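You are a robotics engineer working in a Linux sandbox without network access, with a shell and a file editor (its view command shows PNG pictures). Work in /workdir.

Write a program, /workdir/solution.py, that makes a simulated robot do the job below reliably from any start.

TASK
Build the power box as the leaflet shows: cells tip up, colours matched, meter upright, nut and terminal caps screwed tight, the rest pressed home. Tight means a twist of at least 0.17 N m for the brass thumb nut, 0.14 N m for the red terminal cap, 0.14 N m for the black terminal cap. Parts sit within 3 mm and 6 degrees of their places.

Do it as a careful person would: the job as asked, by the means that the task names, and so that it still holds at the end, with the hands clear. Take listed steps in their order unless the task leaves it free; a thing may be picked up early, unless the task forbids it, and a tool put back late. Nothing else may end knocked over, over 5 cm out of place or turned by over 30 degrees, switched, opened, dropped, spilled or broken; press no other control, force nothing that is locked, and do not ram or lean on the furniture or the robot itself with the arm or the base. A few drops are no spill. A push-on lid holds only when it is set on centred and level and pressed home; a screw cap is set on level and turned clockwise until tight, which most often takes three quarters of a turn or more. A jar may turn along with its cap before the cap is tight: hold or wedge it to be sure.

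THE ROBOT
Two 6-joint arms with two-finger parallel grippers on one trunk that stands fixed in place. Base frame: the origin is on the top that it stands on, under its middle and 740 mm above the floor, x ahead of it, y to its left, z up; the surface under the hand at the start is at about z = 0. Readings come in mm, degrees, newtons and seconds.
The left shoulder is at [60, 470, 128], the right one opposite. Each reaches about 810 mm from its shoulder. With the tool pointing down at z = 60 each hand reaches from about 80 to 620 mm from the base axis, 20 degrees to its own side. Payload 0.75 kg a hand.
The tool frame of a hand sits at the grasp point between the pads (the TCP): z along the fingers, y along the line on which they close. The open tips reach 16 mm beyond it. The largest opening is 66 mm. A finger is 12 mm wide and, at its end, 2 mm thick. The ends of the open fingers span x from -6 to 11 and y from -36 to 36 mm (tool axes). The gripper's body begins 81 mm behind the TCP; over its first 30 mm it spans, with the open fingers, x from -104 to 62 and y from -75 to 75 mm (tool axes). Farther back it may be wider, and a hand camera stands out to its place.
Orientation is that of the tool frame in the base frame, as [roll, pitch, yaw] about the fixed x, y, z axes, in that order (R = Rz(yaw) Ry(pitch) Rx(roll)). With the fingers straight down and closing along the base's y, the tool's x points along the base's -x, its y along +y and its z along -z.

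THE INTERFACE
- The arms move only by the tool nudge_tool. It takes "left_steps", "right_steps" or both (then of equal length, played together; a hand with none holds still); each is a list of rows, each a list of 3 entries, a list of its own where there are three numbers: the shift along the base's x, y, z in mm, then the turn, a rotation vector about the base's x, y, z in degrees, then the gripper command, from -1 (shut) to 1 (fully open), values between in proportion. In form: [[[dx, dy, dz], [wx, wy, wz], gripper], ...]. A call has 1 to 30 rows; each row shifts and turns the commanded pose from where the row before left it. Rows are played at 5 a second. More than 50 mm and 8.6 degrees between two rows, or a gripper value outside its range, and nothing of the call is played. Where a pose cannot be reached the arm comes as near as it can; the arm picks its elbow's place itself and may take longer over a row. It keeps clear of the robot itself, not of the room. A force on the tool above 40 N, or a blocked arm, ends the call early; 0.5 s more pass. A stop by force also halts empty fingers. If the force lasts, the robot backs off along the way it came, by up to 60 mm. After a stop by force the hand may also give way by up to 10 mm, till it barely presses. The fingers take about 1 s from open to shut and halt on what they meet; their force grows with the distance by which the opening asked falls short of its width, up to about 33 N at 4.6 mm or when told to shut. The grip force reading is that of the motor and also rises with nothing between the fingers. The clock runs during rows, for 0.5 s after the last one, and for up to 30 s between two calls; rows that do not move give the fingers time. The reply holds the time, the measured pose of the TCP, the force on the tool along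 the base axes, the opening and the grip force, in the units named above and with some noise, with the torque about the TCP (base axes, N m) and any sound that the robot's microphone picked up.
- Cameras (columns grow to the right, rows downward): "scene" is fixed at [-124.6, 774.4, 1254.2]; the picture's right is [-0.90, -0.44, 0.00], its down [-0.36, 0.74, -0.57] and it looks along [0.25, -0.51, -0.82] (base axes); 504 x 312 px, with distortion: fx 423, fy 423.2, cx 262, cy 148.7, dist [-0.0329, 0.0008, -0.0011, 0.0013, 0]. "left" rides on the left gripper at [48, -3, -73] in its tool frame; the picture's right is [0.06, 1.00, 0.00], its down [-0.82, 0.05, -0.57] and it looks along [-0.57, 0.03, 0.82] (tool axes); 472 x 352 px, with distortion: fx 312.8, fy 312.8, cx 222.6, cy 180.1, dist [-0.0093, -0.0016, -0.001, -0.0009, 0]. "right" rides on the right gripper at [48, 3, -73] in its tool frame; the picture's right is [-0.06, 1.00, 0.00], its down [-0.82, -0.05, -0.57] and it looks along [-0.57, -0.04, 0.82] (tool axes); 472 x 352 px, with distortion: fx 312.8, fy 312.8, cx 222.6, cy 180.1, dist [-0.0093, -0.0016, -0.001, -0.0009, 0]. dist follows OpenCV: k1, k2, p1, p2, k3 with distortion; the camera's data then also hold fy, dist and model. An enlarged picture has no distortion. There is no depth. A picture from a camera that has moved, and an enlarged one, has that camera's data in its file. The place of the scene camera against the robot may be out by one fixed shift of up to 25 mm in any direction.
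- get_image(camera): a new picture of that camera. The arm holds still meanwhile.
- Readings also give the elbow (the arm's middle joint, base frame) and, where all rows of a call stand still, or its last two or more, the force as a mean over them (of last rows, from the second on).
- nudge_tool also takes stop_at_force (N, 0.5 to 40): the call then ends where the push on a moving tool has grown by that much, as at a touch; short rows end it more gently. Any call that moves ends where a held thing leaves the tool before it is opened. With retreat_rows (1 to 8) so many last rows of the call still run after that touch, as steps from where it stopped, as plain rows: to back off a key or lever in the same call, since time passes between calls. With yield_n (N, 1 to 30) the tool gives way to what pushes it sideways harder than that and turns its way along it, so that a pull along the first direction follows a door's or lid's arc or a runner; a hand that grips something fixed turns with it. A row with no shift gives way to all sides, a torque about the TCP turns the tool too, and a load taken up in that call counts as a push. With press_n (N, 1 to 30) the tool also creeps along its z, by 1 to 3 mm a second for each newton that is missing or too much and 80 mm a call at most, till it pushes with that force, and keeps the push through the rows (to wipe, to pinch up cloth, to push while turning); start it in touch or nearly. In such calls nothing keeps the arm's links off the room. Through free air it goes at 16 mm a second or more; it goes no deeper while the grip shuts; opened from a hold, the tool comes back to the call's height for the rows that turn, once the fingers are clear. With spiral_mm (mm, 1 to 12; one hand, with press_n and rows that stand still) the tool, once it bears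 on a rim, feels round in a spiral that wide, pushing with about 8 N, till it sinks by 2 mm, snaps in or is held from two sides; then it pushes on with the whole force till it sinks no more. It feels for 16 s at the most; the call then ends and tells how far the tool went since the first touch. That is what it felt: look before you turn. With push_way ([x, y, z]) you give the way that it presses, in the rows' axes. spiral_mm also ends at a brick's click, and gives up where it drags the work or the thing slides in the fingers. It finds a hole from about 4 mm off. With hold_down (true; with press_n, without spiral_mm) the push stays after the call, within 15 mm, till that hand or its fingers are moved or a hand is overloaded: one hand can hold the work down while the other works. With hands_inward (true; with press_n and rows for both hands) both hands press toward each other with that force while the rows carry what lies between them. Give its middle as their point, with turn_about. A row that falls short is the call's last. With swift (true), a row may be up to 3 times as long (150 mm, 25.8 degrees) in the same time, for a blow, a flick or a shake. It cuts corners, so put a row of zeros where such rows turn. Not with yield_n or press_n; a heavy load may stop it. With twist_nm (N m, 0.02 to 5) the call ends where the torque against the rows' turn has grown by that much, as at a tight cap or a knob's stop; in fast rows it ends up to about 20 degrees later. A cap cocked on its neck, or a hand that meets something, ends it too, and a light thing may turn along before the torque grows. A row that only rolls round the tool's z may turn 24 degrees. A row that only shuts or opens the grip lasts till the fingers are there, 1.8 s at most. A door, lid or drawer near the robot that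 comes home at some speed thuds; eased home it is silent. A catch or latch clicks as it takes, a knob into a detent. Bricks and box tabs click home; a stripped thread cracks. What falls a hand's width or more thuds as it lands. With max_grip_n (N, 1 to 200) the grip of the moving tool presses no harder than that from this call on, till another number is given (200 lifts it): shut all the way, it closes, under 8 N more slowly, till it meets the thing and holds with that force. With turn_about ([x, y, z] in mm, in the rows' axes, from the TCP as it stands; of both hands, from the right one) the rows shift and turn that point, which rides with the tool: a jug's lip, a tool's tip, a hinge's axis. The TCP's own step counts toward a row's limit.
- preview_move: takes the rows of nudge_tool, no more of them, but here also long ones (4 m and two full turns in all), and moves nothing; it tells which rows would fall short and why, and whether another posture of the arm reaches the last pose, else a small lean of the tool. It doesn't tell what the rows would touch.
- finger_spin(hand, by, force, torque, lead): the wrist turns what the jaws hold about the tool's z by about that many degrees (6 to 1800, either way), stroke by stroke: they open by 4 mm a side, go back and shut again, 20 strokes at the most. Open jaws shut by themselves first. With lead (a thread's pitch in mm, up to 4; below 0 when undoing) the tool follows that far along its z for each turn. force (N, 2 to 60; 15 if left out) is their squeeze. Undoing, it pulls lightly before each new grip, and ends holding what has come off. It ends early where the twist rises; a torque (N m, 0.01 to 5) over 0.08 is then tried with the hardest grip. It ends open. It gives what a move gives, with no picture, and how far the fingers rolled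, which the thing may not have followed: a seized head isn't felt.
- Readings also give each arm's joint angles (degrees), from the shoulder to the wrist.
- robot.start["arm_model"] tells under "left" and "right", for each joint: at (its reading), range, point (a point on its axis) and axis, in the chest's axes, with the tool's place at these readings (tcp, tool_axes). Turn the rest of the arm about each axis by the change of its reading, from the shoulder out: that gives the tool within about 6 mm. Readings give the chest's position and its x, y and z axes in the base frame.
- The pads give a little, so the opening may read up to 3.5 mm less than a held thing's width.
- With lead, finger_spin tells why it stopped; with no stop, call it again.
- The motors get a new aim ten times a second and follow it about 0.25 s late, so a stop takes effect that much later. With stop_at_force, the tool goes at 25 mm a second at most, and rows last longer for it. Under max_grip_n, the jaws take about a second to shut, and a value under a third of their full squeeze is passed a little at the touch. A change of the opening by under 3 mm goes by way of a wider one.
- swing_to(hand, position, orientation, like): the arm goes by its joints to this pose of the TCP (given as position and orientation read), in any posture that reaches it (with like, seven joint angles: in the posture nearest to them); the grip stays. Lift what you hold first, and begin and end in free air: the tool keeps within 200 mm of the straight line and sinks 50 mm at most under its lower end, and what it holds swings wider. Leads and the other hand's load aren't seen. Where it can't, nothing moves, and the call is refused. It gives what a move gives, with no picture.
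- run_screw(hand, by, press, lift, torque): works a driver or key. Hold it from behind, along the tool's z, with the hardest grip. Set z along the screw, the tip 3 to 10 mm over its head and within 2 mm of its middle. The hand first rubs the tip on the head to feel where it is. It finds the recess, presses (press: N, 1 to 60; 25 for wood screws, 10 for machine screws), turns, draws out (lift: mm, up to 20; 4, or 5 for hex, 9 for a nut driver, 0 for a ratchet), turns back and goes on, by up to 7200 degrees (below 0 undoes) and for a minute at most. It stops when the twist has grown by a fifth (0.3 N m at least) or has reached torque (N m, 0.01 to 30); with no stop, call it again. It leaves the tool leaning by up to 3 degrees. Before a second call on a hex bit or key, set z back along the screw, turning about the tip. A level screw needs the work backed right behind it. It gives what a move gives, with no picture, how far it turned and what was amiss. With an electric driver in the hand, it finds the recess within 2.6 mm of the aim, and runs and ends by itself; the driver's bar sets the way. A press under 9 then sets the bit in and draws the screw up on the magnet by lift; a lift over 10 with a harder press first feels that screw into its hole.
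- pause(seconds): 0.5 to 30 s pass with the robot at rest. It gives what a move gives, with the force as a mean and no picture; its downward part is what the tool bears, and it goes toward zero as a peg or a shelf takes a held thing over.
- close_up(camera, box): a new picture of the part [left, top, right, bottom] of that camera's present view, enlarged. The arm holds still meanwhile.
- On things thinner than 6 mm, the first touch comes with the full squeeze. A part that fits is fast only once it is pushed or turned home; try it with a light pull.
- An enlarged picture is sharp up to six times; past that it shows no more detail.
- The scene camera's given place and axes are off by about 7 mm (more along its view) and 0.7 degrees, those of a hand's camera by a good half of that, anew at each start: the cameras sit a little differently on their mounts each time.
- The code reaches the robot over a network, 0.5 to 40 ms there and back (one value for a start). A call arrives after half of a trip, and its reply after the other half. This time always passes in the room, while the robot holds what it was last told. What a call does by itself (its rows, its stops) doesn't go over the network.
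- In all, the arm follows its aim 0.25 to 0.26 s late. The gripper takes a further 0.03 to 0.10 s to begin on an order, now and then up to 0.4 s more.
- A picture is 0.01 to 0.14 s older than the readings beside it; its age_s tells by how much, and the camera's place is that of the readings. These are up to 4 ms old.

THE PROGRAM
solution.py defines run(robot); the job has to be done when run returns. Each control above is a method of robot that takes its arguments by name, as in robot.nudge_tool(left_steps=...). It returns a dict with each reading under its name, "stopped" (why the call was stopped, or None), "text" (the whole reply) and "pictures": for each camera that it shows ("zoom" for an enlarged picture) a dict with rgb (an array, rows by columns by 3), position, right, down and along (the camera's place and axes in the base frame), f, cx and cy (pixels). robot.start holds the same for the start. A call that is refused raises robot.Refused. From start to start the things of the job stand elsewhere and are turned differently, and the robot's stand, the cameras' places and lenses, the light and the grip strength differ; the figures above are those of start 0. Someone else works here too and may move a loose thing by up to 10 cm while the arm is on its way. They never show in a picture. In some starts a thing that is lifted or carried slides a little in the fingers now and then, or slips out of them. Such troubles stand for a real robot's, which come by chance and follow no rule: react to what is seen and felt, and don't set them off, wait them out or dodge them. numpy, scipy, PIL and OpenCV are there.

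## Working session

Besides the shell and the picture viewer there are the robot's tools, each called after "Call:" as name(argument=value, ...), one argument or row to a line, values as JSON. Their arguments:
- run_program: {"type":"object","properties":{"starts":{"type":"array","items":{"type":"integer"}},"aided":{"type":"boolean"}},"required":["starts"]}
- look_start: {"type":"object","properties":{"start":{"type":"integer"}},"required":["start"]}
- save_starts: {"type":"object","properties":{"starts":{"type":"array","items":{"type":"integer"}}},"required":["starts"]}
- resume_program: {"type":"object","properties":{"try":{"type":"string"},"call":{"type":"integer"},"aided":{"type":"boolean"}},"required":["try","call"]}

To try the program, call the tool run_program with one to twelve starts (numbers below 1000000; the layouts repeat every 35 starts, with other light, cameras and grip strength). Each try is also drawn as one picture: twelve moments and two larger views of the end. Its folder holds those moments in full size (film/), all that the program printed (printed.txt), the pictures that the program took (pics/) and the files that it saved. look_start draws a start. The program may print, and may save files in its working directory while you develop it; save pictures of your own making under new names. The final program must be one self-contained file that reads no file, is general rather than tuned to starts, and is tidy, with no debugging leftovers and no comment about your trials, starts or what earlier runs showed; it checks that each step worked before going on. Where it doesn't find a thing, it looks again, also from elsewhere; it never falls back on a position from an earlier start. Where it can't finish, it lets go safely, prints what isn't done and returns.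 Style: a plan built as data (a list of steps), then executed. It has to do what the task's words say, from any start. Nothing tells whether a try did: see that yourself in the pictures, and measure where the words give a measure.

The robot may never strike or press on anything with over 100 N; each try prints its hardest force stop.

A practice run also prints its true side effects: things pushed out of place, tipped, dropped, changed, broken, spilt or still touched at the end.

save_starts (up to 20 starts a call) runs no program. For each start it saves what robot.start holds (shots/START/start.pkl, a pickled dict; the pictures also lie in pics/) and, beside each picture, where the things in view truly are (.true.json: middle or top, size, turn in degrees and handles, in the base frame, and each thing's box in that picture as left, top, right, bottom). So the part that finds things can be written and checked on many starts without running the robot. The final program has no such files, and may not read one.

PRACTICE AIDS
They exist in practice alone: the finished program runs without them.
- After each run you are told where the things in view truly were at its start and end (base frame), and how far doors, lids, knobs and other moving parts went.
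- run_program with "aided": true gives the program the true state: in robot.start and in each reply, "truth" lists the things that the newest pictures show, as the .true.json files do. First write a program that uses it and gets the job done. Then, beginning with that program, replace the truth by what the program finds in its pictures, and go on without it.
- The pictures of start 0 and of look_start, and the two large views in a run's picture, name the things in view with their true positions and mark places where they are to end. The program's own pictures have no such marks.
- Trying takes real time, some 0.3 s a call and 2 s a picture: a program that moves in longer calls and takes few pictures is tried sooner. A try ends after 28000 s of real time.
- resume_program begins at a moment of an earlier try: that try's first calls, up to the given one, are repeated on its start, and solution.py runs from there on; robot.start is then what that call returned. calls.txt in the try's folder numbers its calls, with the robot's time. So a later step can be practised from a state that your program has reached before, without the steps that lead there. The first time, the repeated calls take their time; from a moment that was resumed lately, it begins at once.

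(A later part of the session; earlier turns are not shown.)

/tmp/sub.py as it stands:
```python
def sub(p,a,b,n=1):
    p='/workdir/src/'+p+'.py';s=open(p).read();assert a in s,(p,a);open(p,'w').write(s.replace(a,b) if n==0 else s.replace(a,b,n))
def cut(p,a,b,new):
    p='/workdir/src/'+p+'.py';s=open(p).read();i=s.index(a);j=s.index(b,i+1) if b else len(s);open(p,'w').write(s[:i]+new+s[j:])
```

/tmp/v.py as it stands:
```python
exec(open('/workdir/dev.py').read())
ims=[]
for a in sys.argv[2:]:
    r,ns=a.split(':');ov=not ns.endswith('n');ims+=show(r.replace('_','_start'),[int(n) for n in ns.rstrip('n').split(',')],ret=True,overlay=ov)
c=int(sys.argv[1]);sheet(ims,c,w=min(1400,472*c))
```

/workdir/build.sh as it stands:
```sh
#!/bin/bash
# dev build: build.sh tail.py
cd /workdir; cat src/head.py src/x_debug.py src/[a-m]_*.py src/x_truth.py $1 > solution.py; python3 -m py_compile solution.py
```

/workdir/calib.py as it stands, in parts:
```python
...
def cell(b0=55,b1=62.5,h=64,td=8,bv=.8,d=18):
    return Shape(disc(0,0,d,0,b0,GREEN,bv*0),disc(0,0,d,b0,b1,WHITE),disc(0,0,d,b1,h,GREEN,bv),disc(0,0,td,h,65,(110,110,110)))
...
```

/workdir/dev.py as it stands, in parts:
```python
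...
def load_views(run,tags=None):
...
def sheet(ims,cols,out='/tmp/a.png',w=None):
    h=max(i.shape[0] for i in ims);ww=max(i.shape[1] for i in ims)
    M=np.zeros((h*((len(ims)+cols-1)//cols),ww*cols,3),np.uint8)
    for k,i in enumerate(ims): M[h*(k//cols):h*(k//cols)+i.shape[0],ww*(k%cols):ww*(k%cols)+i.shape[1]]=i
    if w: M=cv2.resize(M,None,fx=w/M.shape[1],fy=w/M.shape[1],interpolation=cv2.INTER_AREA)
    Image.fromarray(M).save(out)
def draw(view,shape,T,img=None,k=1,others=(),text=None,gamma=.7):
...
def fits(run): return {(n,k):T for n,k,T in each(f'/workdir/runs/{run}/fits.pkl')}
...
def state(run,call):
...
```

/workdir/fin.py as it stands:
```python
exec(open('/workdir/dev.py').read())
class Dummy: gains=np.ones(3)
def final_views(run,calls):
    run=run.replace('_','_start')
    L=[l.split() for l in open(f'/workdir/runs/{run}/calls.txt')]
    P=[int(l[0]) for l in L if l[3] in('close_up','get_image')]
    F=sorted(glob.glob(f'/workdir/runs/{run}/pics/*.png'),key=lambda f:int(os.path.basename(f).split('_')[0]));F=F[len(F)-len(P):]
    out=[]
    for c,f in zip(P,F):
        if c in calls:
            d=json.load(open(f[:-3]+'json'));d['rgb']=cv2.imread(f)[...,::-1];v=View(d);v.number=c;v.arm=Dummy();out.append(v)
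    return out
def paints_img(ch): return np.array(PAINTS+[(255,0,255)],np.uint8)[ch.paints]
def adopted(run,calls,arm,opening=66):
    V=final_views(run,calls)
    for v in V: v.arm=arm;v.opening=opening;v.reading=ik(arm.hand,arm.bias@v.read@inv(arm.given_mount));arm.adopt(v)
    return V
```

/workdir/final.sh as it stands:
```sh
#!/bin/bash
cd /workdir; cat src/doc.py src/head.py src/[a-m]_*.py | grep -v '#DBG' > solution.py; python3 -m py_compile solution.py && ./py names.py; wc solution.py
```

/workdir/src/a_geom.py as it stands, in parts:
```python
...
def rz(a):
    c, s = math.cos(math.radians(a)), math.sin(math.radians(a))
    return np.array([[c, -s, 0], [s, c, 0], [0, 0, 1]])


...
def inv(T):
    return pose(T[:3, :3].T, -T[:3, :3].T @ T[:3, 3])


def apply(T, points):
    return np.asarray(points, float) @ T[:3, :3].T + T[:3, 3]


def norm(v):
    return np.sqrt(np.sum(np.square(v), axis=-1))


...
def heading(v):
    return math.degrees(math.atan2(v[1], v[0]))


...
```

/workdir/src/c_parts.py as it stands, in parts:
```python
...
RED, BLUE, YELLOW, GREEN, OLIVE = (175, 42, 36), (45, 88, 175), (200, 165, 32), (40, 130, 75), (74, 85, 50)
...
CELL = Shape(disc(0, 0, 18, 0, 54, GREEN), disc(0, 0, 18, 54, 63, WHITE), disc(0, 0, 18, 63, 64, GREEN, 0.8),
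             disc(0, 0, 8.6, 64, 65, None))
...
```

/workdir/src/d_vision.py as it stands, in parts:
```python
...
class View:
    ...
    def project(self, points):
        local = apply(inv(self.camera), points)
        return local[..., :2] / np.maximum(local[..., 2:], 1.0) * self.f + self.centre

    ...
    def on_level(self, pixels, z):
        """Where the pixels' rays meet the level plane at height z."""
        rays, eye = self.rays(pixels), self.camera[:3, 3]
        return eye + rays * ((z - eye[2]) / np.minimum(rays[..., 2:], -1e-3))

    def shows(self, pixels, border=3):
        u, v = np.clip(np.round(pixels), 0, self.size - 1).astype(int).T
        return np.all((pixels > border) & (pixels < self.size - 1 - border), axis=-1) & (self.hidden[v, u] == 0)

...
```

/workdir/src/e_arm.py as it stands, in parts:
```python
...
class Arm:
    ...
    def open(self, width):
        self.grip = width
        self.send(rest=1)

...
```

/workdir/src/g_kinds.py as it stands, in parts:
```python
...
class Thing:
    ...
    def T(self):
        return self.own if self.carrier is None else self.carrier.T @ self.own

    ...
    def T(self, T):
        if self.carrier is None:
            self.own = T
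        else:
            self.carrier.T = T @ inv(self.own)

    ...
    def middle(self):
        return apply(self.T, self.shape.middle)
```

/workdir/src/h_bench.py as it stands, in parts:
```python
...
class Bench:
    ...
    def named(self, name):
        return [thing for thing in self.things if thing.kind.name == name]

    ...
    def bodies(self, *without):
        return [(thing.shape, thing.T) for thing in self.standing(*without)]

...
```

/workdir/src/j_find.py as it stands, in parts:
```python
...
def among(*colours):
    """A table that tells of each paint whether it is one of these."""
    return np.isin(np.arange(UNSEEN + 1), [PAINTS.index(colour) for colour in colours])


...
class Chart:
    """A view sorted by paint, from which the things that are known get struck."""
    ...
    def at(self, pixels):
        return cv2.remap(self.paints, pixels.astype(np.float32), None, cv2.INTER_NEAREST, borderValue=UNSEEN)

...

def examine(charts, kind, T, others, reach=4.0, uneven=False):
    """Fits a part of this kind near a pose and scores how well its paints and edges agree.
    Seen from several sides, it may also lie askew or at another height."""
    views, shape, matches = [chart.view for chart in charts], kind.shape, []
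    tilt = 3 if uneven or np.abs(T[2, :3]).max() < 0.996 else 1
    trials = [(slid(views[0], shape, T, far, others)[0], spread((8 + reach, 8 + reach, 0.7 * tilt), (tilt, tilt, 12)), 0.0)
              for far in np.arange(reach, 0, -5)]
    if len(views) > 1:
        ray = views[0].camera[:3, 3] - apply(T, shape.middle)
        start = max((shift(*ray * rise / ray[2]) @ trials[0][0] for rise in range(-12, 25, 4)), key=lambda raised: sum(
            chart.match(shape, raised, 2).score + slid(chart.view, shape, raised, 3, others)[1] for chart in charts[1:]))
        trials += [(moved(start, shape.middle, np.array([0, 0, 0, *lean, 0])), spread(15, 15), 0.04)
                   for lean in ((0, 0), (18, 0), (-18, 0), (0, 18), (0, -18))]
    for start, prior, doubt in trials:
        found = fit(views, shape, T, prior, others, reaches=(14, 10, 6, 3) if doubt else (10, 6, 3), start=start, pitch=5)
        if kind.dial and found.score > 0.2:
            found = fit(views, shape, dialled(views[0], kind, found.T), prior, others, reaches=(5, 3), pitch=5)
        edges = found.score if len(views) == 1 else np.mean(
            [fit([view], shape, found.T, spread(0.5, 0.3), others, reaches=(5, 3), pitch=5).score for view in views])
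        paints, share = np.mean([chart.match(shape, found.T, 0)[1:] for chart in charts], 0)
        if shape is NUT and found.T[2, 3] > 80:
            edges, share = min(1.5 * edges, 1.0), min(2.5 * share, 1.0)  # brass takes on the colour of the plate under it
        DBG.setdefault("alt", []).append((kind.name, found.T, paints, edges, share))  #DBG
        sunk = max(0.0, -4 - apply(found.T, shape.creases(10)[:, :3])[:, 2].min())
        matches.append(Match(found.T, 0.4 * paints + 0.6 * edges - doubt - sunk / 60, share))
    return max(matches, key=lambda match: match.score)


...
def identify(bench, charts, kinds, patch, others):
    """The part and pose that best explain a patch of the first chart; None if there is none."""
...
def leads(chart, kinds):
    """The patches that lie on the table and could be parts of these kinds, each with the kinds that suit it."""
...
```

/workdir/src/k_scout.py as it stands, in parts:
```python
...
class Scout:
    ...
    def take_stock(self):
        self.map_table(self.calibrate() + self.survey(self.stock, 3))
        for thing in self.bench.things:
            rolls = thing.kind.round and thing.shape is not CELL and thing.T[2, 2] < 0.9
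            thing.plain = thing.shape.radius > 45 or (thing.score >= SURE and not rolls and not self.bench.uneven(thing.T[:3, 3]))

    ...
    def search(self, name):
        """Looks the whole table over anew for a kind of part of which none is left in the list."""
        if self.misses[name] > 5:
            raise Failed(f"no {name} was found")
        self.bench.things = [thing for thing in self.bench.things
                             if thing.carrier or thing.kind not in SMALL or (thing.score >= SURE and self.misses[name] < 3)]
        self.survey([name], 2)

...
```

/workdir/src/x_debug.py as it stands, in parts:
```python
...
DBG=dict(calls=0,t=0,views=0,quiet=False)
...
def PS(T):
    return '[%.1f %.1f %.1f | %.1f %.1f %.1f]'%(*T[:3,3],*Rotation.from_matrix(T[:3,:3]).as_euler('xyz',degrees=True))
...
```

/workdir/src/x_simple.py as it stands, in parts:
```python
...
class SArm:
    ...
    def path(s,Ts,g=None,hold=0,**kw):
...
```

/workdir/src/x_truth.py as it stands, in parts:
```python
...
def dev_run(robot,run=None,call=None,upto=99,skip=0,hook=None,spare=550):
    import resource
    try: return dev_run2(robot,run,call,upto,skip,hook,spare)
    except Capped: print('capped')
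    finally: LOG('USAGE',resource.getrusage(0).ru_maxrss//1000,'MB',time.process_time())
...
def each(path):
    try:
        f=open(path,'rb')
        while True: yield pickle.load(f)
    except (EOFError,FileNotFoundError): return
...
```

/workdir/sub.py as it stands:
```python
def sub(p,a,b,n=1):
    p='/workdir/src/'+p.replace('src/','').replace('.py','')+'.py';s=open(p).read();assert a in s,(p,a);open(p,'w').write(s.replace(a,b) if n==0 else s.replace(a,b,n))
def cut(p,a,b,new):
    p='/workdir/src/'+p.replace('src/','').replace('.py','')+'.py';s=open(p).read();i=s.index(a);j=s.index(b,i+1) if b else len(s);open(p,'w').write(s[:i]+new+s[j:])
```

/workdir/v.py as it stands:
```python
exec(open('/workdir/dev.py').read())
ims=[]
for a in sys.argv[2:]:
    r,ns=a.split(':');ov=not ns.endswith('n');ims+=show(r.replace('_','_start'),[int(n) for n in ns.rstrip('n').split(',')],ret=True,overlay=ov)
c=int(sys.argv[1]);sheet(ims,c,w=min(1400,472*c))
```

```bash
cd /workdir && ./py v.py 2 046_311:183,184 046_311:183,184n; cat dev.py | cut -c1-260
```

```text
import pickle,time,json,glob,os,sys
from PIL import Image
from plot import panel,grid
for f in ['head','x_debug']+sorted(os.path.basename(p)[:-3] for p in glob.glob('/workdir/src/[a-m]_*.py')):
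    exec(compile(open(os.environ.get('SRC','/workdir/src')+f'/{f}.py').read(),f'src/{f}.py','exec'))
DBG['quiet']=True
def load_views(run,tags=None):
    out=[];f=open(f'/workdir/runs/{run}/views.pkl','rb');n=-1
    while True:
        try: d=pickle.load(f)
        except EOFError: return out
        n+=1
        if tags and not (d['tag'] in tags if not callable(tags) else tags(d,n)): continue
        d['rgb']=cv2.imdecode(d['png'],1);v=View(d);v.number=n
        for k in('q','opening','hand','errors','given','call','tag'): setattr(v,k,d[k])
        v.bias=d.get('bias',np.eye(4));v.reading=d.get('reading',d['q'])
        v.arm=arm_of(v);v.arm.adopt(v);out.append(v)
def arm_of(v):
    a=Arm.__new__(Arm);a.hand=v.hand;a.errors=v.errors.copy();a.given_mount=v.given;a.bias=v.bias;a.q=v.q;a.opening=v.opening;a.side=1 if v.hand=='left' else -1;a.held=a.hold=None;a.grip=66;return a
def truth(n):
    seen={}
    for c in ['scene','left','right']:
        for t in json.load(open(f'/workdir/shots/{n if os.path.exists(f"/workdir/shots/{n}") else n%35}/pics/000_{c}.true.json'))['things']: seen[(t['name'],tuple(t['centre']))]=t
    return list(seen.values())
def sheet(ims,cols,out='/tmp/a.png',w=None):
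    h=max(i.shape[0] for i in ims);ww=max(i.shape[1] for i in ims)
    M=np.zeros((h*((len(ims)+cols-1)//cols),ww*cols,3),np.uint8)
    for k,i in enumerate(ims): M[h*(k//cols):h*(k//cols)+i.shape[0],ww*(k%cols):ww*(k%cols)+i.shape[1]]=i
    if w: M=cv2.resize(M,None,fx=w/M.shape[1],fy=w/M.shape[1],interpolation=cv2.INTER_AREA)
    Image.fromarray(M).save(out)
def draw(view,shape,T,img=None,k=1,others=(),text=None,gamma=.7):
    if img is None: img=cv2.resize((255*(view.rgb/255.)**gamma).astype(np.uint8),None,fx=k,fy=k)
    if text: cv2.putText(img,text,(3,14),0,.5,(255,255,0),1,cv2.LINE_AA)
    if shape is None: return img
    o=outline_of(view,shape,T,others,pitch=5)
    if len(o.points)==0: return img
    for p,s in zip((o.pixels(T)[0]+.5)*k-.5,o.signed):
        cv2.circle(img,(int(p[0]*16),int(p[1]*16)),10,(0,255,255) if s else (255,0,255),-1,cv2.LINE_AA,4)
    return img
S11=[0,1,2,3,4,7,10,14,20,27,29,30]
def bundle(build,par,free,obs,iters=8,reach=(8,6,4,4,3,3,3,3),sig=3.,priors=None):
    """obs: list of [views,T]"""
    par=dict(par);p0=dict(par);T0=[o[1].copy() for o in obs]
    for it in range(iters):
        rc=reach[min(it,len(reach)-1)]
        sh=build(**par);n=len(free);N=n+6*len(obs)
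        shs=[build(**{**par,k:par[k]+1e-4}) for k in free]
        H=np.zeros((N,N));g=np.zeros(N);sc=[]
        for i,ob in enumerate(obs):
            vs,T=ob
            for v in vs:
                o=outline_of(v,sh,T,pitch=5)
                if len(o.points)<5: continue
                eye=apply(inv(T),v.camera[:3,3]);sp=1.5 ** round(math.log(max(5/v.scale(apply(T,sh.middle)),0.7),1.5))
                allp=sh.edges(eye,sp)[1]
                from scipy.spatial import cKDTree
                idx=cKDTree(allp).query(o.points)[1]
                at,nrm,place,worth=o.seek(T,rc);w=max(.8,rc*.35)
                share=worth*np.exp(-.5*(place/w)**2);share*=(o.weight/(share.sum(1)+.25))[:,None]/w**2
                J=np.zeros((len(at),N))
                J[:,n+6*i:n+6*i+6]=edge_slopes(v,apply(T,o.points),nrm,apply(T,sh.middle))
                for j,s2 in enumerate(shs):
                    e=s2.edges(eye,sp)[1]
                    if len(e)==len(allp): J[:,j]=np.sum((v.project(apply(T,e[idx]))-at)*nrm,1)/1e-4
                J[np.abs(J)>500]=0
                H+=J.T@(J*share.sum(1)[:,None]);g+=J.T@np.sum(share*place,1)
                sc.append(o.weight@np.max(worth*np.exp(-.5*(place/1.3)**2),1)/o.weight.sum())
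            P=spread(30,10) if priors is None else priors
            s_=slice(n+6*i,n+6*i+6);H[s_,s_]+=P;g[s_]+=P@change_between(T,T0[i],sh.middle)
        for j,k in enumerate(free): H[j,j]+=1/sig**2;g[j]+=(p0[k]-par[k])/sig**2
        d=np.linalg.solve(H,g)
        for j,k in enumerate(free): par[k]+=d[j]
        for i,ob in enumerate(obs): ob[1]=moved(ob[1],sh.middle,d[n+6*i:n+6*i+6])
    sd=np.sqrt(np.diag(np.linalg.inv(H)))
    print('score %.2f'%np.mean(sc),' '.join(f'{k}={par[k]:.1f}' for j,k in enumerate(free)))
    return par
def defaults(f):
    import inspect
    return {k:v.default for k,v in inspect.signature(f).parameters.items()}
def fits(run): return {(n,k):T for n,k,T in each(f'/workdir/runs/{run}/fits.pkl')}
def show(run,numbers,cols=3,k=1,w=None,ret=False,overlay=True):
    F=fits(run) if os.path.exists(f'/workdir/runs/{run}/fits.pkl') else {};ims=[]
    for v in load_views(run,lambda d,n:n in numbers):
        im=draw(v,None,None,k=k,text=f'{run[4:]} #{v.number} {v.tag}')
        for (n,name),T in F.items():
            if n==v.number and overlay: draw(v,KINDS[name].shape,T,im,k=k)
        ims.append(im)
    if ret: return ims
    sheet(ims,cols,w=w)
def flat(v,T,z,half=20,k=10,gridstep=5):
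    g=np.arange(-half*k,half*k)/k;X,Y=np.meshgrid(g,-g)
    im=sample((255*(v.rgb/255.)**.7).astype(np.uint8),v.project(apply(T,np.dstack([X,Y,X*0+z]))))
    for a in range(0,2*half*k,gridstep*k):
        for b in range(0,2*half*k,gridstep*k): cv2.circle(im,(a,b),2 if a==b==half*k else 1,(255,0,255),-1)
    return im
exec(open('/workdir/src/x_truth.py').read())
S14=[0,1,3,4,5,6,8,9,10,11]
def scene_data(run):
    """calibrated full views of the untouched table, and the true things"""
    s=int(run.split('start')[1])
    if run.startswith('011'):
        V=[v for v in load_views(run,['survey','finger']) if v.f<400];E=dict(zip(HANDS,pickle.load(open('cal11.pkl','rb'))[s][0]))
    else:
        A=load_views(run);E={v.hand:v.errors for v in A if np.abs(v.errors).max()>0};V=[v for v in A[:28] if v.f<400 and v.hand in E]
    for v in V: v.arm.errors=E[v.hand].copy();v.arm.adopt(v)
    for h in HANDS:
        W=[v for v in V if v.hand==h];g=W and white_balance(W)
        for v in W: v.arm.gains=g
    T=[t for t in map(thing_from_truth,truth(s)) if t];b=T[0]
    d=[v.on_level(v.project(apply(S,b.shape.middle)),b.middle[2])-b.middle for v in V for S,sc in [slid(v,b.shape,b.T,14)] if sc>.35]
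    f=fit(V,b.shape,shift(*np.median(d,0))@b.T,spread((5,5,.1),(.1,.1,.1)),reaches=(4,3));d=f.T[:3,3]-b.T[:3,3]
    for t in T: t.T=shift(*d)@t.T
    return V,T
RUNS=[f'011_start{s}' for s in S11]
def tiles(s):
    V=load_views(f'011_start{s}',['tile']);E=dict(zip(HANDS,pickle.load(open('cal11.pkl','rb'))[s][0]))
    for v in V: v.arm.errors=E[v.hand].copy();v.arm.adopt(v)
    return V
S19=[37,38,40,42,43,47,48,55,56,61,63,64]
def survey_data(s,run='019'):
    base,G=pickle.load(open(f'runs/{run}_start{s}/base.pkl','rb'));out=[]
    for v in load_views(f'{run}_start{s}'):
        v.arm.gains=G[v.hand]
        if not np.abs(v.errors[:6]).max(): continue
        if v.f<320: out.append((v,[]))
        else: out[-1][1].append(v)
    T=[t for t in map(thing_from_truth,truth(s)) if t];d=base[:3,3]-T[0].T[:3,3]
    for t in T: t.T=shift(*d)@t.T
    return base,out,T
def state(run,call):
    d=[d for d in each(f'/workdir/runs/{run}/states.pkl') if d['calls']<=call][-1]
    arms=[Arm.__new__(Arm) for _ in range(2)];B=Bench(arms)
    T=B.things=[Thing(KINDS[t['kind']],t['own']) for t in d['things']];get=lambda i:None if i is None else T[i]
    for t,s in zip(T,d['things']): vars(t).update(s,kind=t.kind,carrier=get(s['carrier']))
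    vars(B).update(d['bench'])
    for a,s in zip(arms,d['arms']): a.bias=np.eye(4);a.wall=250 if s['hand']=='left' else -470-B.low[1];vars(a).update(s,held=get(s['held']))
    return B
```

View /tmp/a.png

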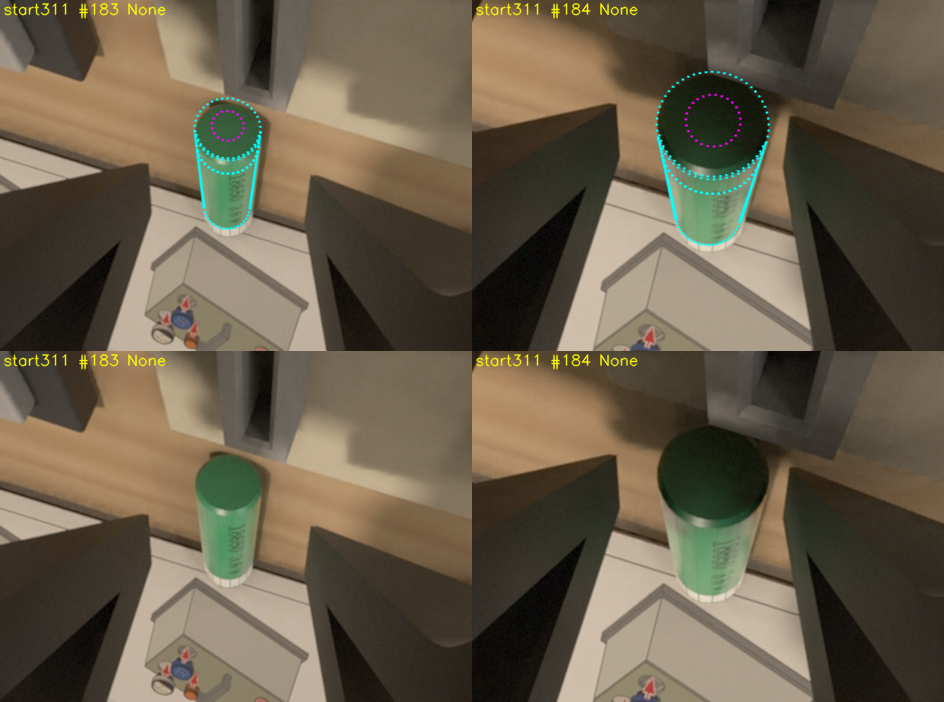

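```bash
cd /workdir && cat > /tmp/c.py <<'EOF'
exec(open('/workdir/fin.py').read())
B=state('046_start311',333);cell=[t for t in B.named('cell') if t.T[2,2]<.5][0];print(PS(cell.T),cell.middle)
G={a.hand:a.gains for a in B.arms};ims=[];P=[]
for v in load_views('046_start311',lambda d,n:d['call']<135):
    if v.f>400 and v.shows(v.project(cell.middle[None]),40)[0] and np.abs(v.errors[:6]).max():
        v.arm.gains=G[v.hand];others=B.bodies(cell);c=Chart(v,others)
        for p,k in leads(c,[cell.kind]):
            if norm(v.on_level(p.pixel,9)-cell.middle)<30:
                DBG['alt']=[];t=identify(B,[c],k,p,others);print(v.number,t and (t.score,t.middle,t.T[:3,2]))
                for a in DBG['alt'][:8]: print('   ',apply(a[1],CELL.middle),a[1][:3,2],np.round(a[2:],2))
                ims.append(draw(v,CELL,t.T));P.append(paints_img(c))
sheet(ims[:3]+P[:3],min(3,len(ims)))
EOF
./py /tmp/c.py
```

```text
[452.2 214.9 7.3 | 6.2 88.6 -176.6] [419.79 216.5    8.04]
26 (np.float64(0.6296020727880713), array([432.64, 216.72,   1.9 ]), array([ 1.  , -0.05, -0.02]))
    [432.64 216.72   1.9 ] [ 1.   -0.05 -0.02] [0.88 0.61 1.  ]
    [419.6  215.34   8.27] [-1.    0.04  0.02] [0.77 0.49 1.  ]
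    [432.91 216.98   0.75] [ 1.   -0.05 -0.01] [0.88 0.59 1.  ]
93 (np.float64(0.6511240344029967), array([432.08, 214.79,   3.66]), array([ 1.  , -0.04, -0.01]))
    [432.08 214.79   3.66] [ 1.   -0.04 -0.01] [0.87 0.6  1.  ]
    [418.77 214.51   8.89] [-1.    0.04  0.01] [0.75 0.44 1.  ]
    [410.92 211.07  31.98] [-0.01 -0.17  0.99] [0.72 0.36 1.  ]
    [432.2  214.85   3.27] [ 1.   -0.04  0.  ] [0.87 0.61 1.  ]
```

```bash
cd /workdir && cat > /tmp/c2.py <<'EOF'
exec(open('/workdir/fin.py').read())
def green(chart,T):
    eye=apply(inv(T),chart.eye);pts=np.array([[rz(heading(eye)+a)@[9,0,z] for a in range(-50,51,10)] for z in (56,58.5,61)])
    return among(GREEN,OLIVE)[chart.at(chart.view.project(apply(T,pts)))].mean()
up=[]
for run in sorted(glob.glob('/workdir/runs/03[3-9]_*')+glob.glob('/workdir/runs/046_*')):
    run=os.path.basename(run)
    if not os.path.exists(f'/workdir/runs/{run}/states.pkl'): continue
    N={int(m[2]):m[1] for m in re.finditer(r'(locate|STUDY) cell view (\d+)',open(f'/workdir/runs/{run}/log.txt').read())}
    N.update({n+k:'STUDY+' for n in N if N[n]=='STUDY' for k in(1,2)})
    F=fits(run);N={n:k for n,k in N.items() if (n,'cell') in F and (F[n,'cell'][2,2]<.7 or run>'046')}
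    if not N: continue
    G={a['hand']:a['gains'] for a in next(each(f'/workdir/runs/{run}/states.pkl'))['arms']};o=[]
    for v in load_views(run,lambda d,n:n in N):
        v.arm.gains=G[v.hand];T=F[v.number,'cell'];g=green(Chart(v),T)
        if T[2,2]<.7: o.append('%d%s:%.2f'%(v.number,N[v.number][0],g))
        elif N[v.number]=='locate': up.append(g)
    if o: print(run,*o)
print(np.percentile(up,[50,90,99,100]),len(up))
EOF
./py /tmp/c2.py
```

```text
033_start180 184S:0.00 185S:0.00 186S:0.00 187l:0.06
033_start201 216S:0.00 217S:0.00 218S:0.00 219l:0.00
039_start257 173S:0.00 174S:0.00 175S:0.00 176l:0.00 178S:0.00 179S:0.00 180S:0.00 181l:0.00 192S:0.00 193S:0.00 194S:0.00 195l:0.00 198l:0.00
039_start260 238S:0.00 239S:0.00 240S:0.00 241l:0.00 244l:0.00
039_start262 210S:0.00 211S:0.00 212S:0.00 213l:0.00
039_start263 209S:0.00 210S:0.00 211S:0.00 215l:0.00
039_start265 214S:0.00 215S:0.00 216S:0.03 217l:0.00 220l:0.00 231l:0.00 242S:0.00 243S:0.00 244S:0.00 245l:0.00 246S:0.00 247S:0.00 248S:0.00 249l:0.00 250S:0.00 251S:0.00 252S:0.00 253l:0.00 254S:0.00 255S:0.00 256S:0.00 257l:0.00 269S:0.00 270S:0.00 271S:0.00 272l:0.00 285S:0.00 286S:0.00 287S:0.00 288l:0.00 303S:0.00 304S:0.00 305S:0.00 306l:0.00 319S:0.00 320S:0.00 321S:0.00 322l:0.00
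039_start266 216S:0.00 217S:0.00 218S:0.00 219l:0.00
046_start288 156S:0.00 157S:0.00 158S:0.00 159l:0.03
046_start311 183l:1.00
[0.   0.09 0.48 0.91] 75
```

```bash
cd /workdir; cat > /tmp/e.py <<'EOF'
exec(open('/workdir/sub.py').read())
sub('j_find','''def examine(charts''','''def green_band(chart, T):
    """How much green a chart shows in the place of a cell's white band: all of it, if the cell points the other way."""
    side = heading(apply(inv(T), chart.eye))
    band = np.array([[rz(side + turn) @ [9, 0, z] for turn in range(-50, 51, 10)] for z in (56, 58.5, 61)])
    return among(GREEN, OLIVE)[chart.at(chart.view.project(apply(T, band)))].mean()


def examine(charts''')
sub('j_find','''        DBG.setdefault("alt"''','''        if shape is CELL and found.T[2, 2] < 0.7:
            doubt += 0.3 * np.mean([green_band(chart, found.T) for chart in charts])
        DBG.setdefault("alt"''')
sub('k_scout','rolls = thing.kind.round and thing.shape is not CELL and thing.T[2, 2] < 0.9','rolls = thing.kind.round and thing.T[2, 2] < 0.9')
EOF
grep -q green_band src/j_find.py || ./py /tmp/e.py; grep -c green_band src/j_find.py
cat > /tmp/tail.py <<'EOF'
def run(robot):
    def hook(B):
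        for t in B.bench.named('cell'):
            if t.T[2,2]<.5: t.plain=False
    dev_run(robot,'046_start311',333,6,hook=hook)
EOF
./build.sh /tmp/tail.py
for s in 283 311; do grep -h -E "heard:|=====" runs/046_start$s/log.txt | awk '/=====/{printf "| %s%s ",$5,$6;next}{printf "%s:%s ",$1,substr($0,index($0,"heard:")+7,22)}'; echo; done
grep -h "TRUTH" runs/046_start303/log.txt | sed -E 's/^ *([0-9]+).*carrier/\1/' | uniq -f1 | head -12
```

```text
2
| cell | cell | cell | cell | cell | cell | plate | nut | redfuse 512:snap | bluefuse 551:snap | yellowfuse 579:snap | relay 610:snap | relay 644:snap | charger 697:snap | hood 735:snap | knob 778:snap | outlet 805:snap 806:pop 819:snap | meter 841:snap | redcap | blackcap 941:snap 967:pop 1010:snap 
| cell | cell | cell | cell | cell | cell | plate | nut | redfuse 515:snap | bluefuse 546:snap | yellowfuse 574:snap | relay 603:snap | relay 631:snap | charger 691:snap | hood 723:snap | knob 761:snap | outlet 789:snap, pop 800:snap | meter 823:snap | redcap | blackcap 995:snap 
148 [270.0, -28.0, 53.0] -173.0
408 [270.0, -29.0, 53.0] -174.0
421 [270.0, -31.0, 53.0] -174.0
432 [270.0, -31.0, 53.0] -175.0
449 [270.0, -32.0, 53.0] -175.0
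739 [270.0, -32.0, 80.0] -175.0
820 [269.0, -33.0, 80.0] -175.0
```

Call:
resume_program(
  try="046_start311",
  call=333,
  aided=true,
)

```text
start 311: the program ran to its end; ended at 421 s after 56 calls; force stops 0; side effects: none; picture: runs/047_start311/film.png
truly, at the start (base frame, mm): power box base middle [327.0, 77.0, 53.0], turned -93.0 degrees; battery cell middle [433.0, 389.0, 33.0], turned -140.0 degrees; battery cell middle [96.0, 227.0, 33.0], turned 64.0 degrees; battery cell middle [228.0, -44.0, 33.0], turned -85.0 degrees; battery cell middle [432.0, 216.0, 9.0], turned -93.0 degrees; battery cell middle [267.0, 359.0, 38.0], turned -26.0 degrees; battery cell middle [429.0, 170.0, 33.0], turned -64.0 degrees; contact plate middle [129.0, -123.0, 14.0], turned -127.0 degrees; brass thumb nut middle [90.0, 44.0, 8.0], turned -161.0 degrees; red fuse middle [144.0, 305.0, 17.0], turned -87.0 degrees; blue fuse middle [74.0, 169.0, 17.0], turned 7.0 degrees; yellow fuse middle [160.0, 170.0, 17.0], turned -60.0 degrees; relay middle [229.0, 157.0, 18.0], turned -160.0 degrees; relay middle [121.0, 105.0, 18.0], turned 112.0 degrees; finned charger middle [460.0, 328.0, 8.0], turned -82.0 degrees; power box hood middle [391.0, -214.0, 68.0], turned -91.0 degrees
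truly, at the end (base frame, mm): power box base middle [327.0, 77.0, 53.0], turned -93.0 degrees; battery cell middle [356.0, 127.0, 53.0], turned -136.0 degrees; battery cell middle [303.0, 155.0, 53.0], turned -11.0 degrees; battery cell middle [302.0, 130.0, 53.0], turned -19.0 degrees; battery cell middle [301.0, 103.0, 53.0], turned -104.0 degrees; battery cell middle [355.0, 101.0, 53.0], turned 54.0 degrees; battery cell middle [357.0, 153.0, 53.0], turned 17.0 degrees; contact plate middle [129.0, -123.0, 14.0], turned -127.0 degrees; brass thumb nut middle [90.0, 44.0, 8.0], turned -161.0 degrees; red fuse middle [144.0, 305.0, 17.0], turned -87.0 degrees; blue fuse middle [74.0, 169.0, 17.0], turned 7.0 degrees; yellow fuse middle [160.0, 170.0, 17.0], turned -60.0 degrees; relay middle [229.0, 157.0, 18.0], turned -160.0 degrees; relay middle [121.0, 105.0, 18.0], turned 112.0 degrees; finned charger middle [460.0, 328.0, 8.0], turned -82.0 degrees; power box hood middle [391.0, -214.0, 68.0], turned -91.0 degrees
```

```bash
cd /workdir && Q=1 X='travel|sink|twist|survey|sight|gauge' W=200 ./rng 047_311 333 400
```

```text
335 ===== 5 cell
341 STUDY cell view 0 0.36 0.95 known 0.67 best cell 0.64 [ 10.74 -2.69 0.26 -3.4 4.64 -179.62] [398.1 215.2 8.8 | 107.2 86.9 104.6]
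341 route cell 155 [('left', '[446.4 212.5 19.0 | 176.7 26.0 175.9]', '[116.4 237.9 19.9 | 180.0 27.0 -30.0]'), ('left', '[105.8 244.0 19.4 | 180.0 36.0 150.0]', '[291.4 95.3 80.3 | 180.0 -53.9 42.0]'
341 route cell 155 [('left', '[446.4 212.5 19.0 | 176.7 26.0 175.9]', '[116.4 237.9 19.9 | 180.0 27.0 -30.0]'), ('left', '[105.8 244.0 19.4 | 180.0 36.0 150.0]', '[291.4 95.3 80.3 | 180.0 -53.9 42.0]'
343 locate cell view 3 0.6 0.57 known 0.67 best cell 0.66 [-3.14 -0.15 1.94 -0.01 -0.22 -0.09] [394.9 215.1 10.6 | 90.8 -33.0 86.9]
347 between view 4 0.5 0.65 [ 4.76 0.35 -3.74 0.05 0.11 -0.43]
348 gripped 17.0 of 18
354 put [161.2 211.1 7.3 | -18.3 89.6 131.7] [158.1 213.8 9.0 | -150.0 90.0 0.0]
357 route cell 72 [('left', '[108.9 241.3 19.4 | 180.0 36.0 150.0]', '[291.4 95.3 80.3 | 180.0 -53.9 42.0]')]
359 locate cell view 6 0.75 1.0 known 0.67 best cell 0.81 [-1.98 -3.35 1.95 0.68 1.18 0.13] [159.3 207.8 10.2 | 0.0 88.6 150.2]
363 between view 7 0.67 1.0 [-0.08 -0.14 -0.48 -0.2 -0.34 0.11]
364 gripped 17.0 of 18
375 over [1.1 0.4 24.5 | 0.7 -0.6 0.6] [0. 0.] 14.5
375 TRUTH cell [ 0.4 -0.33 23. ] yaw -103.0 tilt 1 [43.0, 108.0] carrier [327.0, 77.0, 53.0] -93.0
376 SUNK cell 0 3.83 [-0.4 0.6 13.7 | 0.8 0.6 0.7] drift [-0.41 0.63]
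377 pushed 4.0 [0.9 0.2 4.7 | -0.4 -0.1 0.2] -2.12
378 pushed 4.0 [0.9 0.1 1.5 | -0.5 -0.1 -0.2] 5.16
379 pushed 4.0 [0.9 0.2 1.5 | -0.5 -0.1 -0.2] 5.58
382 entered [-0.5 1.3 1.8 | 0.3 1.0 -0.4] []
382 TRUTH cell [0.34 0.67 0. ] yaw -104.0 tilt 2 [20.0, 86.0] carrier [327.0, 77.0, 53.0] -93.0
382 let go [2. 2.74 2.74 2.74 2.74]
386 INSPECT cell view 16 0.49 122 [-0.8 0.1 2.0 | 1.4 1.8 4.5]
386 TRUTH cell [ 0.4 -0.33 0. ] yaw -104.0 tilt 0 [20.0, 85.0] carrier [327.0, 77.0, 53.0] -93.0
389 END [] 0
389 USAGE 191 MB 11.48
```

```bash
cd /workdir && cat > /tmp/s.py <<'EOF'
import glob,re,collections
SN={'red fuse','blue fuse','yellow fuse','relay','charger','hood','knob','outlet','meter'}
tot=collections.Counter();other=collections.Counter();pr=collections.Counter()
for f in sorted(glob.glob('/workdir/runs/0[234][0-9]_*/log.txt')):
    cur=None;ev=[];steps=[]
    for l in open(f):
        m=re.search(r'===== \d+ (.*)',l)
        if m: cur=m[1].strip();ev=[];steps.append((cur,ev))
        m=re.search(r'heard: ([^/]*)',l)
        if m:
            other[m[1].strip()[:60]]+=1
            ev+=[(int(l.split()[0]),s) for s in re.findall('snap|pop',m[1])]
        m=re.search(r'PRESSED ([a-z ]+) \[',l)
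        if m: ev.append((int(l.split()[0]),'P:'+m[1]))
    for p,ev in steps:
        b=-(p in SN);odd=False
        for c,s in ev:
            b+=(s=='snap')-(s=='pop');odd|=b>0;tot[p,s if s[0]!='P' else 'press']+=1
        tot[p,'n']+=1
        if odd: print(f[14:-8],p,' '.join(f'{c}{s}' for c,s in ev))
for p in sorted({p for p,_ in tot}): print(p,{k:tot[p,k] for k in('n','snap','pop','press')})
print(other.most_common(12))
EOF
./py /tmp/s.py;  W=150 X='travel|sight|gauge|twist ' ./rng 046_311 846 896 | cut -c1-150
```

```text
021_start1 red cap 1884snap 1915pop
021_start1 black cap 1974snap 2003pop 2004snap
025_start13 red cap 433snap 675pop
025_start13 black cap 772snap 797pop 823snap 831pop 834snap 843pop 858snap 867pop 883snap 883P:hood
025_start4 black cap 629snap 871pop 951snap 951P:hood
025_start8 red cap 297snap 402pop
026_start11 black cap 3524snap 3524P:hood
026_start4 black cap 5622snap 5622P:hood
026_start8 black cap 1540snap 1568pop 1569snap 1591pop 1635snap 1644P:hood 1655P:hood
029_start107 black cap 1179snap 1179P:hood
030_start146 black cap 974snap 974P:hood
030_start158 outlet 916snap 916snap
046_start283 black cap 941snap 967pop 1010snap 1010P:hood
046_start311 black cap 995snap 996P:hood
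black cap {'n': 90, 'snap': 115, 'pop': 106, 'press': 167}
blue fuse {'n': 102, 'snap': 100, 'pop': 0, 'press': 1}
cell {'n': 616, 'snap': 0, 'pop': 0, 'press': 21}
charger {'n': 101, 'snap': 94, 'pop': 0, 'press': 24}
hood {'n': 104, 'snap': 103, 'pop': 2, 'press': 104}
knob {'n': 96, 'snap': 114, 'pop': 21, 'press': 23}
meter {'n': 94, 'snap': 119, 'pop': 29, 'press': 32}
nut {'n': 102, 'snap': 0, 'pop': 0, 'press': 0}
outlet {'n': 94, 'snap': 120, 'pop': 27, 'press': 27}
plate {'n': 102, 'snap': 0, 'pop': 0, 'press': 0}
red cap {'n': 93, 'snap': 88, 'pop': 94, 'press': 87}
red fuse {'n': 101, 'snap': 101, 'pop': 1, 'press': 0}
relay {'n': 200, 'snap': 198, 'pop': 0, 'press': 0}
yellow fuse {'n': 100, 'snap': 97, 'pop': 0, 'press': 2}
[('snap', 1206), ('pop', 237), ('snap, pop', 42), ('thud', 3), ('pop, snap', 1), ('snap, snap', 1)]
846 > r{2} [292.89 140.26 143.12] F [ -5.3 -15.5 -2.4] M [0.25, -0.23, 0.05] w 24.1 29.5 
846 sink 3.66 left -1.74 bearing -0.12
846 SUNK red cap 0 6.82 [0.0 -0.4 5.2 | 0.0 -0.5 0.1] drift [ 0.01 -0.36]
847 > r{2} [292.58 139.96 142.22] F [ 3.8 11.5 7.8] M [0.27, -0.18, 0.02] w 24.1 30.0 
847 pushed 4.0 [0.3 -0.7 4.3 | 0.0 -0.5 0.1] 0.57
848 > r{1} [292.68 139.86 142.42] F [ 2.9 9.1 -2.3] M [0.2, -0.03, 0.0] w 24.1 29.8 
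850 entered [-0.1 0.2 4.3 | 0.0 0.7 0.0] []
850 TRUTH red cap [-0.01 0.54 3.85] yaw 62.0 tilt 0 [123.0, 142.0] carrier [326.0, 78.0, 80.0] -92.0
850 let go [2. 3. 4. 5. 6.]
851 > r{1} [291.84 139.85 138.01] F [ 8.1 24.8 1.9] M [-0.31, 0.2, -0.04] w 37.1 0.0 
852 > r{5} [277.7 119.11 177.32] F [ 7.7 23.9 1.6] M [0.33, -0.02, 0.03] w 37.1 0.1 
853 > r{20} [ 374.37 -421.39 276.01] F [11.3 -1. 4.6] M [-0.16, -0.3, -0.11] w 37.1 0.0 
854 > l{27} [296.22 146.77 175.45] F [-4.9 6.8 -1.3] M [0.04, 0.22, 0.01] w 32.0 0.1 
856 > l{2} [296.58 148.03 166.8 ] F [ 0.4 -1.4 4.4] M [0.31, 0.1, -0.01] w 32.0 0.1 
858 > l{1} [298.06 148.52 162.02] F [ 6.5 -6.6 3.3] M [0.21, 0.32, -0.03] w 32.0 0.0 
859 > l{3} [297.57 149.05 144.63] F [ 1.5 -1.2 4.8] M [0.3, 0.15, 0.01] w 32.0 0.0 
864 > l{1} [297.03 147.26 143.2 ] F [ 2.7 -4.5 2.4] M [0.27, 0.12, -0.02] w 23.8 29.8 
865 > l{15, 'twist_nm': 0.06} [297.81 148.42 142.62] F [ 1.6 -2. 2. ] M [0.37, 0.03, 0.0] w 23.8 30.1 
865 stroke 0 321.73 w 23.8 Mz 0.0 turned 0.89 [-0.94 0.55 24.52]
866 > l{1} [297.71 148.31 142.52] F [-1. 1.1 0.2] M [0.03, -0.02, 0.01] w 32.0 0.1 
866 TRUTH red cap [ 0.51 -0.68 2.85] yaw 100.0 tilt 0 [122.0, 141.0] carrier [325.0, 79.0, 80.0] -93.0
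867 > l{15} [297.15 148.07 142.61] F [-1.1 2.6 -1.6] M [-0.18, -0.2, -0.03] w 32.0 0.2 
870 > l{1} [297.25 148.08 142.61] F [ 2.5 -4. 1.8] M [0.3, -0.03, -0.03] w 23.5 29.3 
871 > l{15, 'twist_nm': 0.06} [297.51 148.32 142.13] F [ 0.9 -2.2 0.6] M [0.16, -0.07, 0.01] w 23.1 29.9 
871 stroke 1 325.05 w 23.1 Mz 0.01 turned 1.8 [ 0.31 0.45 24.15]
872 > l{1} [297.41 148.42 142.03] F [ 1.8 -2.1 -0.7] M [-0.1, -0.12, 0.02] w 32.3 0.1 
872 TRUTH red cap [-0.01 0.54 1.85] yaw 133.0 tilt 0 [121.0, 140.0] carrier [325.0, 79.0, 80.0] -92.0
873 > l{15} [297.26 148.98 141.91] F [ 2.9 -2.6 2.4] M [0.17, 0.27, 0.02] w 32.3 0.1 
876 > l{1} [296.46 148.39 141.8 ] F [ 3.2 -3.3 0.8] M [0.12, 0.12, 0.01] w 22.4 30.7 
877 > l{15, 'twist_nm': 0.06} [297.71 148.72 141.62] F [-1.9 0.3 -0.1] M [-0.1, -0.25, 0.03] w 22.4 30.2 
877 stroke 2 325.02 w 22.4 Mz 0.03 turned 2.7 [ 0.05 1.3 23.43]
878 > l{1} [297.61 148.82 141.52] F [ 3. -3.3 1.9] M [0.11, 0.06, 0.02] w 32.3 0.1 
878 TRUTH red cap [-0.01 0.54 0.85] yaw 168.0 tilt 0 [122.0, 141.0] carrier [326.0, 78.0, 81.0] -92.0
879 > l{15} [296.56 148.9 141.3 ] F [ 2.6 -3.9 1.9] M [0.26, 0.19, -0.04] w 32.3 0.0 
883 > l{1} [297.95 148.07 141.61] F [ 3.2 -4. 2.7] M [0.23, 0.02, -0.08] w 23.1 29.7 
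884 > l{15, 'twist_nm': 0.06} [297.9 148.32 141.22] F [0.4 0.3 0.1] M [-0.1, -0.25, 0.08] w 22.4 29.7 
884 stroke 3 324.59 w 22.4 Mz 0.08 turned 3.6 [-0.38 0.58 21.83]
885 > l{1} [297.8 148.31 141.13] F [ 1.5 -2.6 0. ] M [-0.11, -0.15, 0.04] w 31.6 0.0 
885 TRUTH red cap [-0.49 -0.73 -0.15] yaw -154.0 tilt 0 [121.0, 140.0] carrier [326.0, 78.0, 81.0] -93.0
886 > l{15} [298.76 149.07 141.02] F [-1.4 0.8 1. ] M [-0.03, 0.06, 0.0] w 31.6 0.0 
890 > l{1} [299.23 147.86 140.91] F [ 3.5 -4.6 3.6] M [0.31, 0.13, 0.04] w 23.8 29.9 
891 > l{15, 'twist_nm': 0.06} [295.1 148.18 140.93] F [ 1.2 -3.3 1.7] M [0.32, 0.2, -0.28] w 22.4 29.9 STOP stopped in row 9 (left hand): the torque g
892 > l{1} [296.79 149. 141.02] F [-2.5 1. 0.4] M [0.24, 0.09, 0.32] w 22.4 30.2 
893 > l{1} [297. 149.14 141.01] F [-3. 2.2 0. ] M [-0.12, -0.19, 0.56] w 22.4 30.2 
893 stroke 4 166.02 w 22.4 Mz 0.56 turned 4.06 [-0.71 -1.32 21.55]
894 > l{1} [296.99 148.94 141.4 ] F [-0.5 -1.3 -5.1] M [0.24, 0.07, -0.17] w 22.4 29.7 
895 > l{1} [298.59 149.42 142.3 ] F [ 1.7 -1.3 -4.6] M [0.21, 0.0, -0.05] w 32.6 0.0 
895 TRUTH red cap [ 0.02 -0.46 -0.15] yaw 62.0 tilt 0 [120.0, 139.0] carrier [326.0, 78.0, 81.0] -92.0
896 > l{4} [301.37 148.08 188.87] F [ 0.2 -0.4 -6.1] M [-0.19, -0.31, 0.01] w 32.6 0.1 
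896 ===== 19 black cap
```

```bash
cd /workdir && ./final.sh && cp solution.py bak/final_048.py && rm -rf bak/src_048 && cp -r src bak/src_048 && grep -n -E "DBG|LOG\(|FIT\(|open\(['\"]" solution.py; head -22 solution.py
```

```text
unused ['run']
unused methods []
  2596  17483 140447 solution.py
"""Builds the power box.

The parts are found by fitting models of their shapes to the pictures. PLAN, at the end of this file, lists the steps.
For each one the part is taken (by way of the table if it needs another grip), measured in the fingers, felt into its
place, and pressed or screwed home. Pictures, the twist and the sounds of the catches tell whether that worked.
"""
import copy
import functools
import itertools
import math
import re
from collections import Counter, namedtuple

import cv2
import numpy as np
from scipy import ndimage
from scipy.optimize import least_squares
from scipy.spatial import cKDTree
from scipy.spatial.transform import Rotation

# ---------------------------------------------------------------- geometry (mm, degrees)
```

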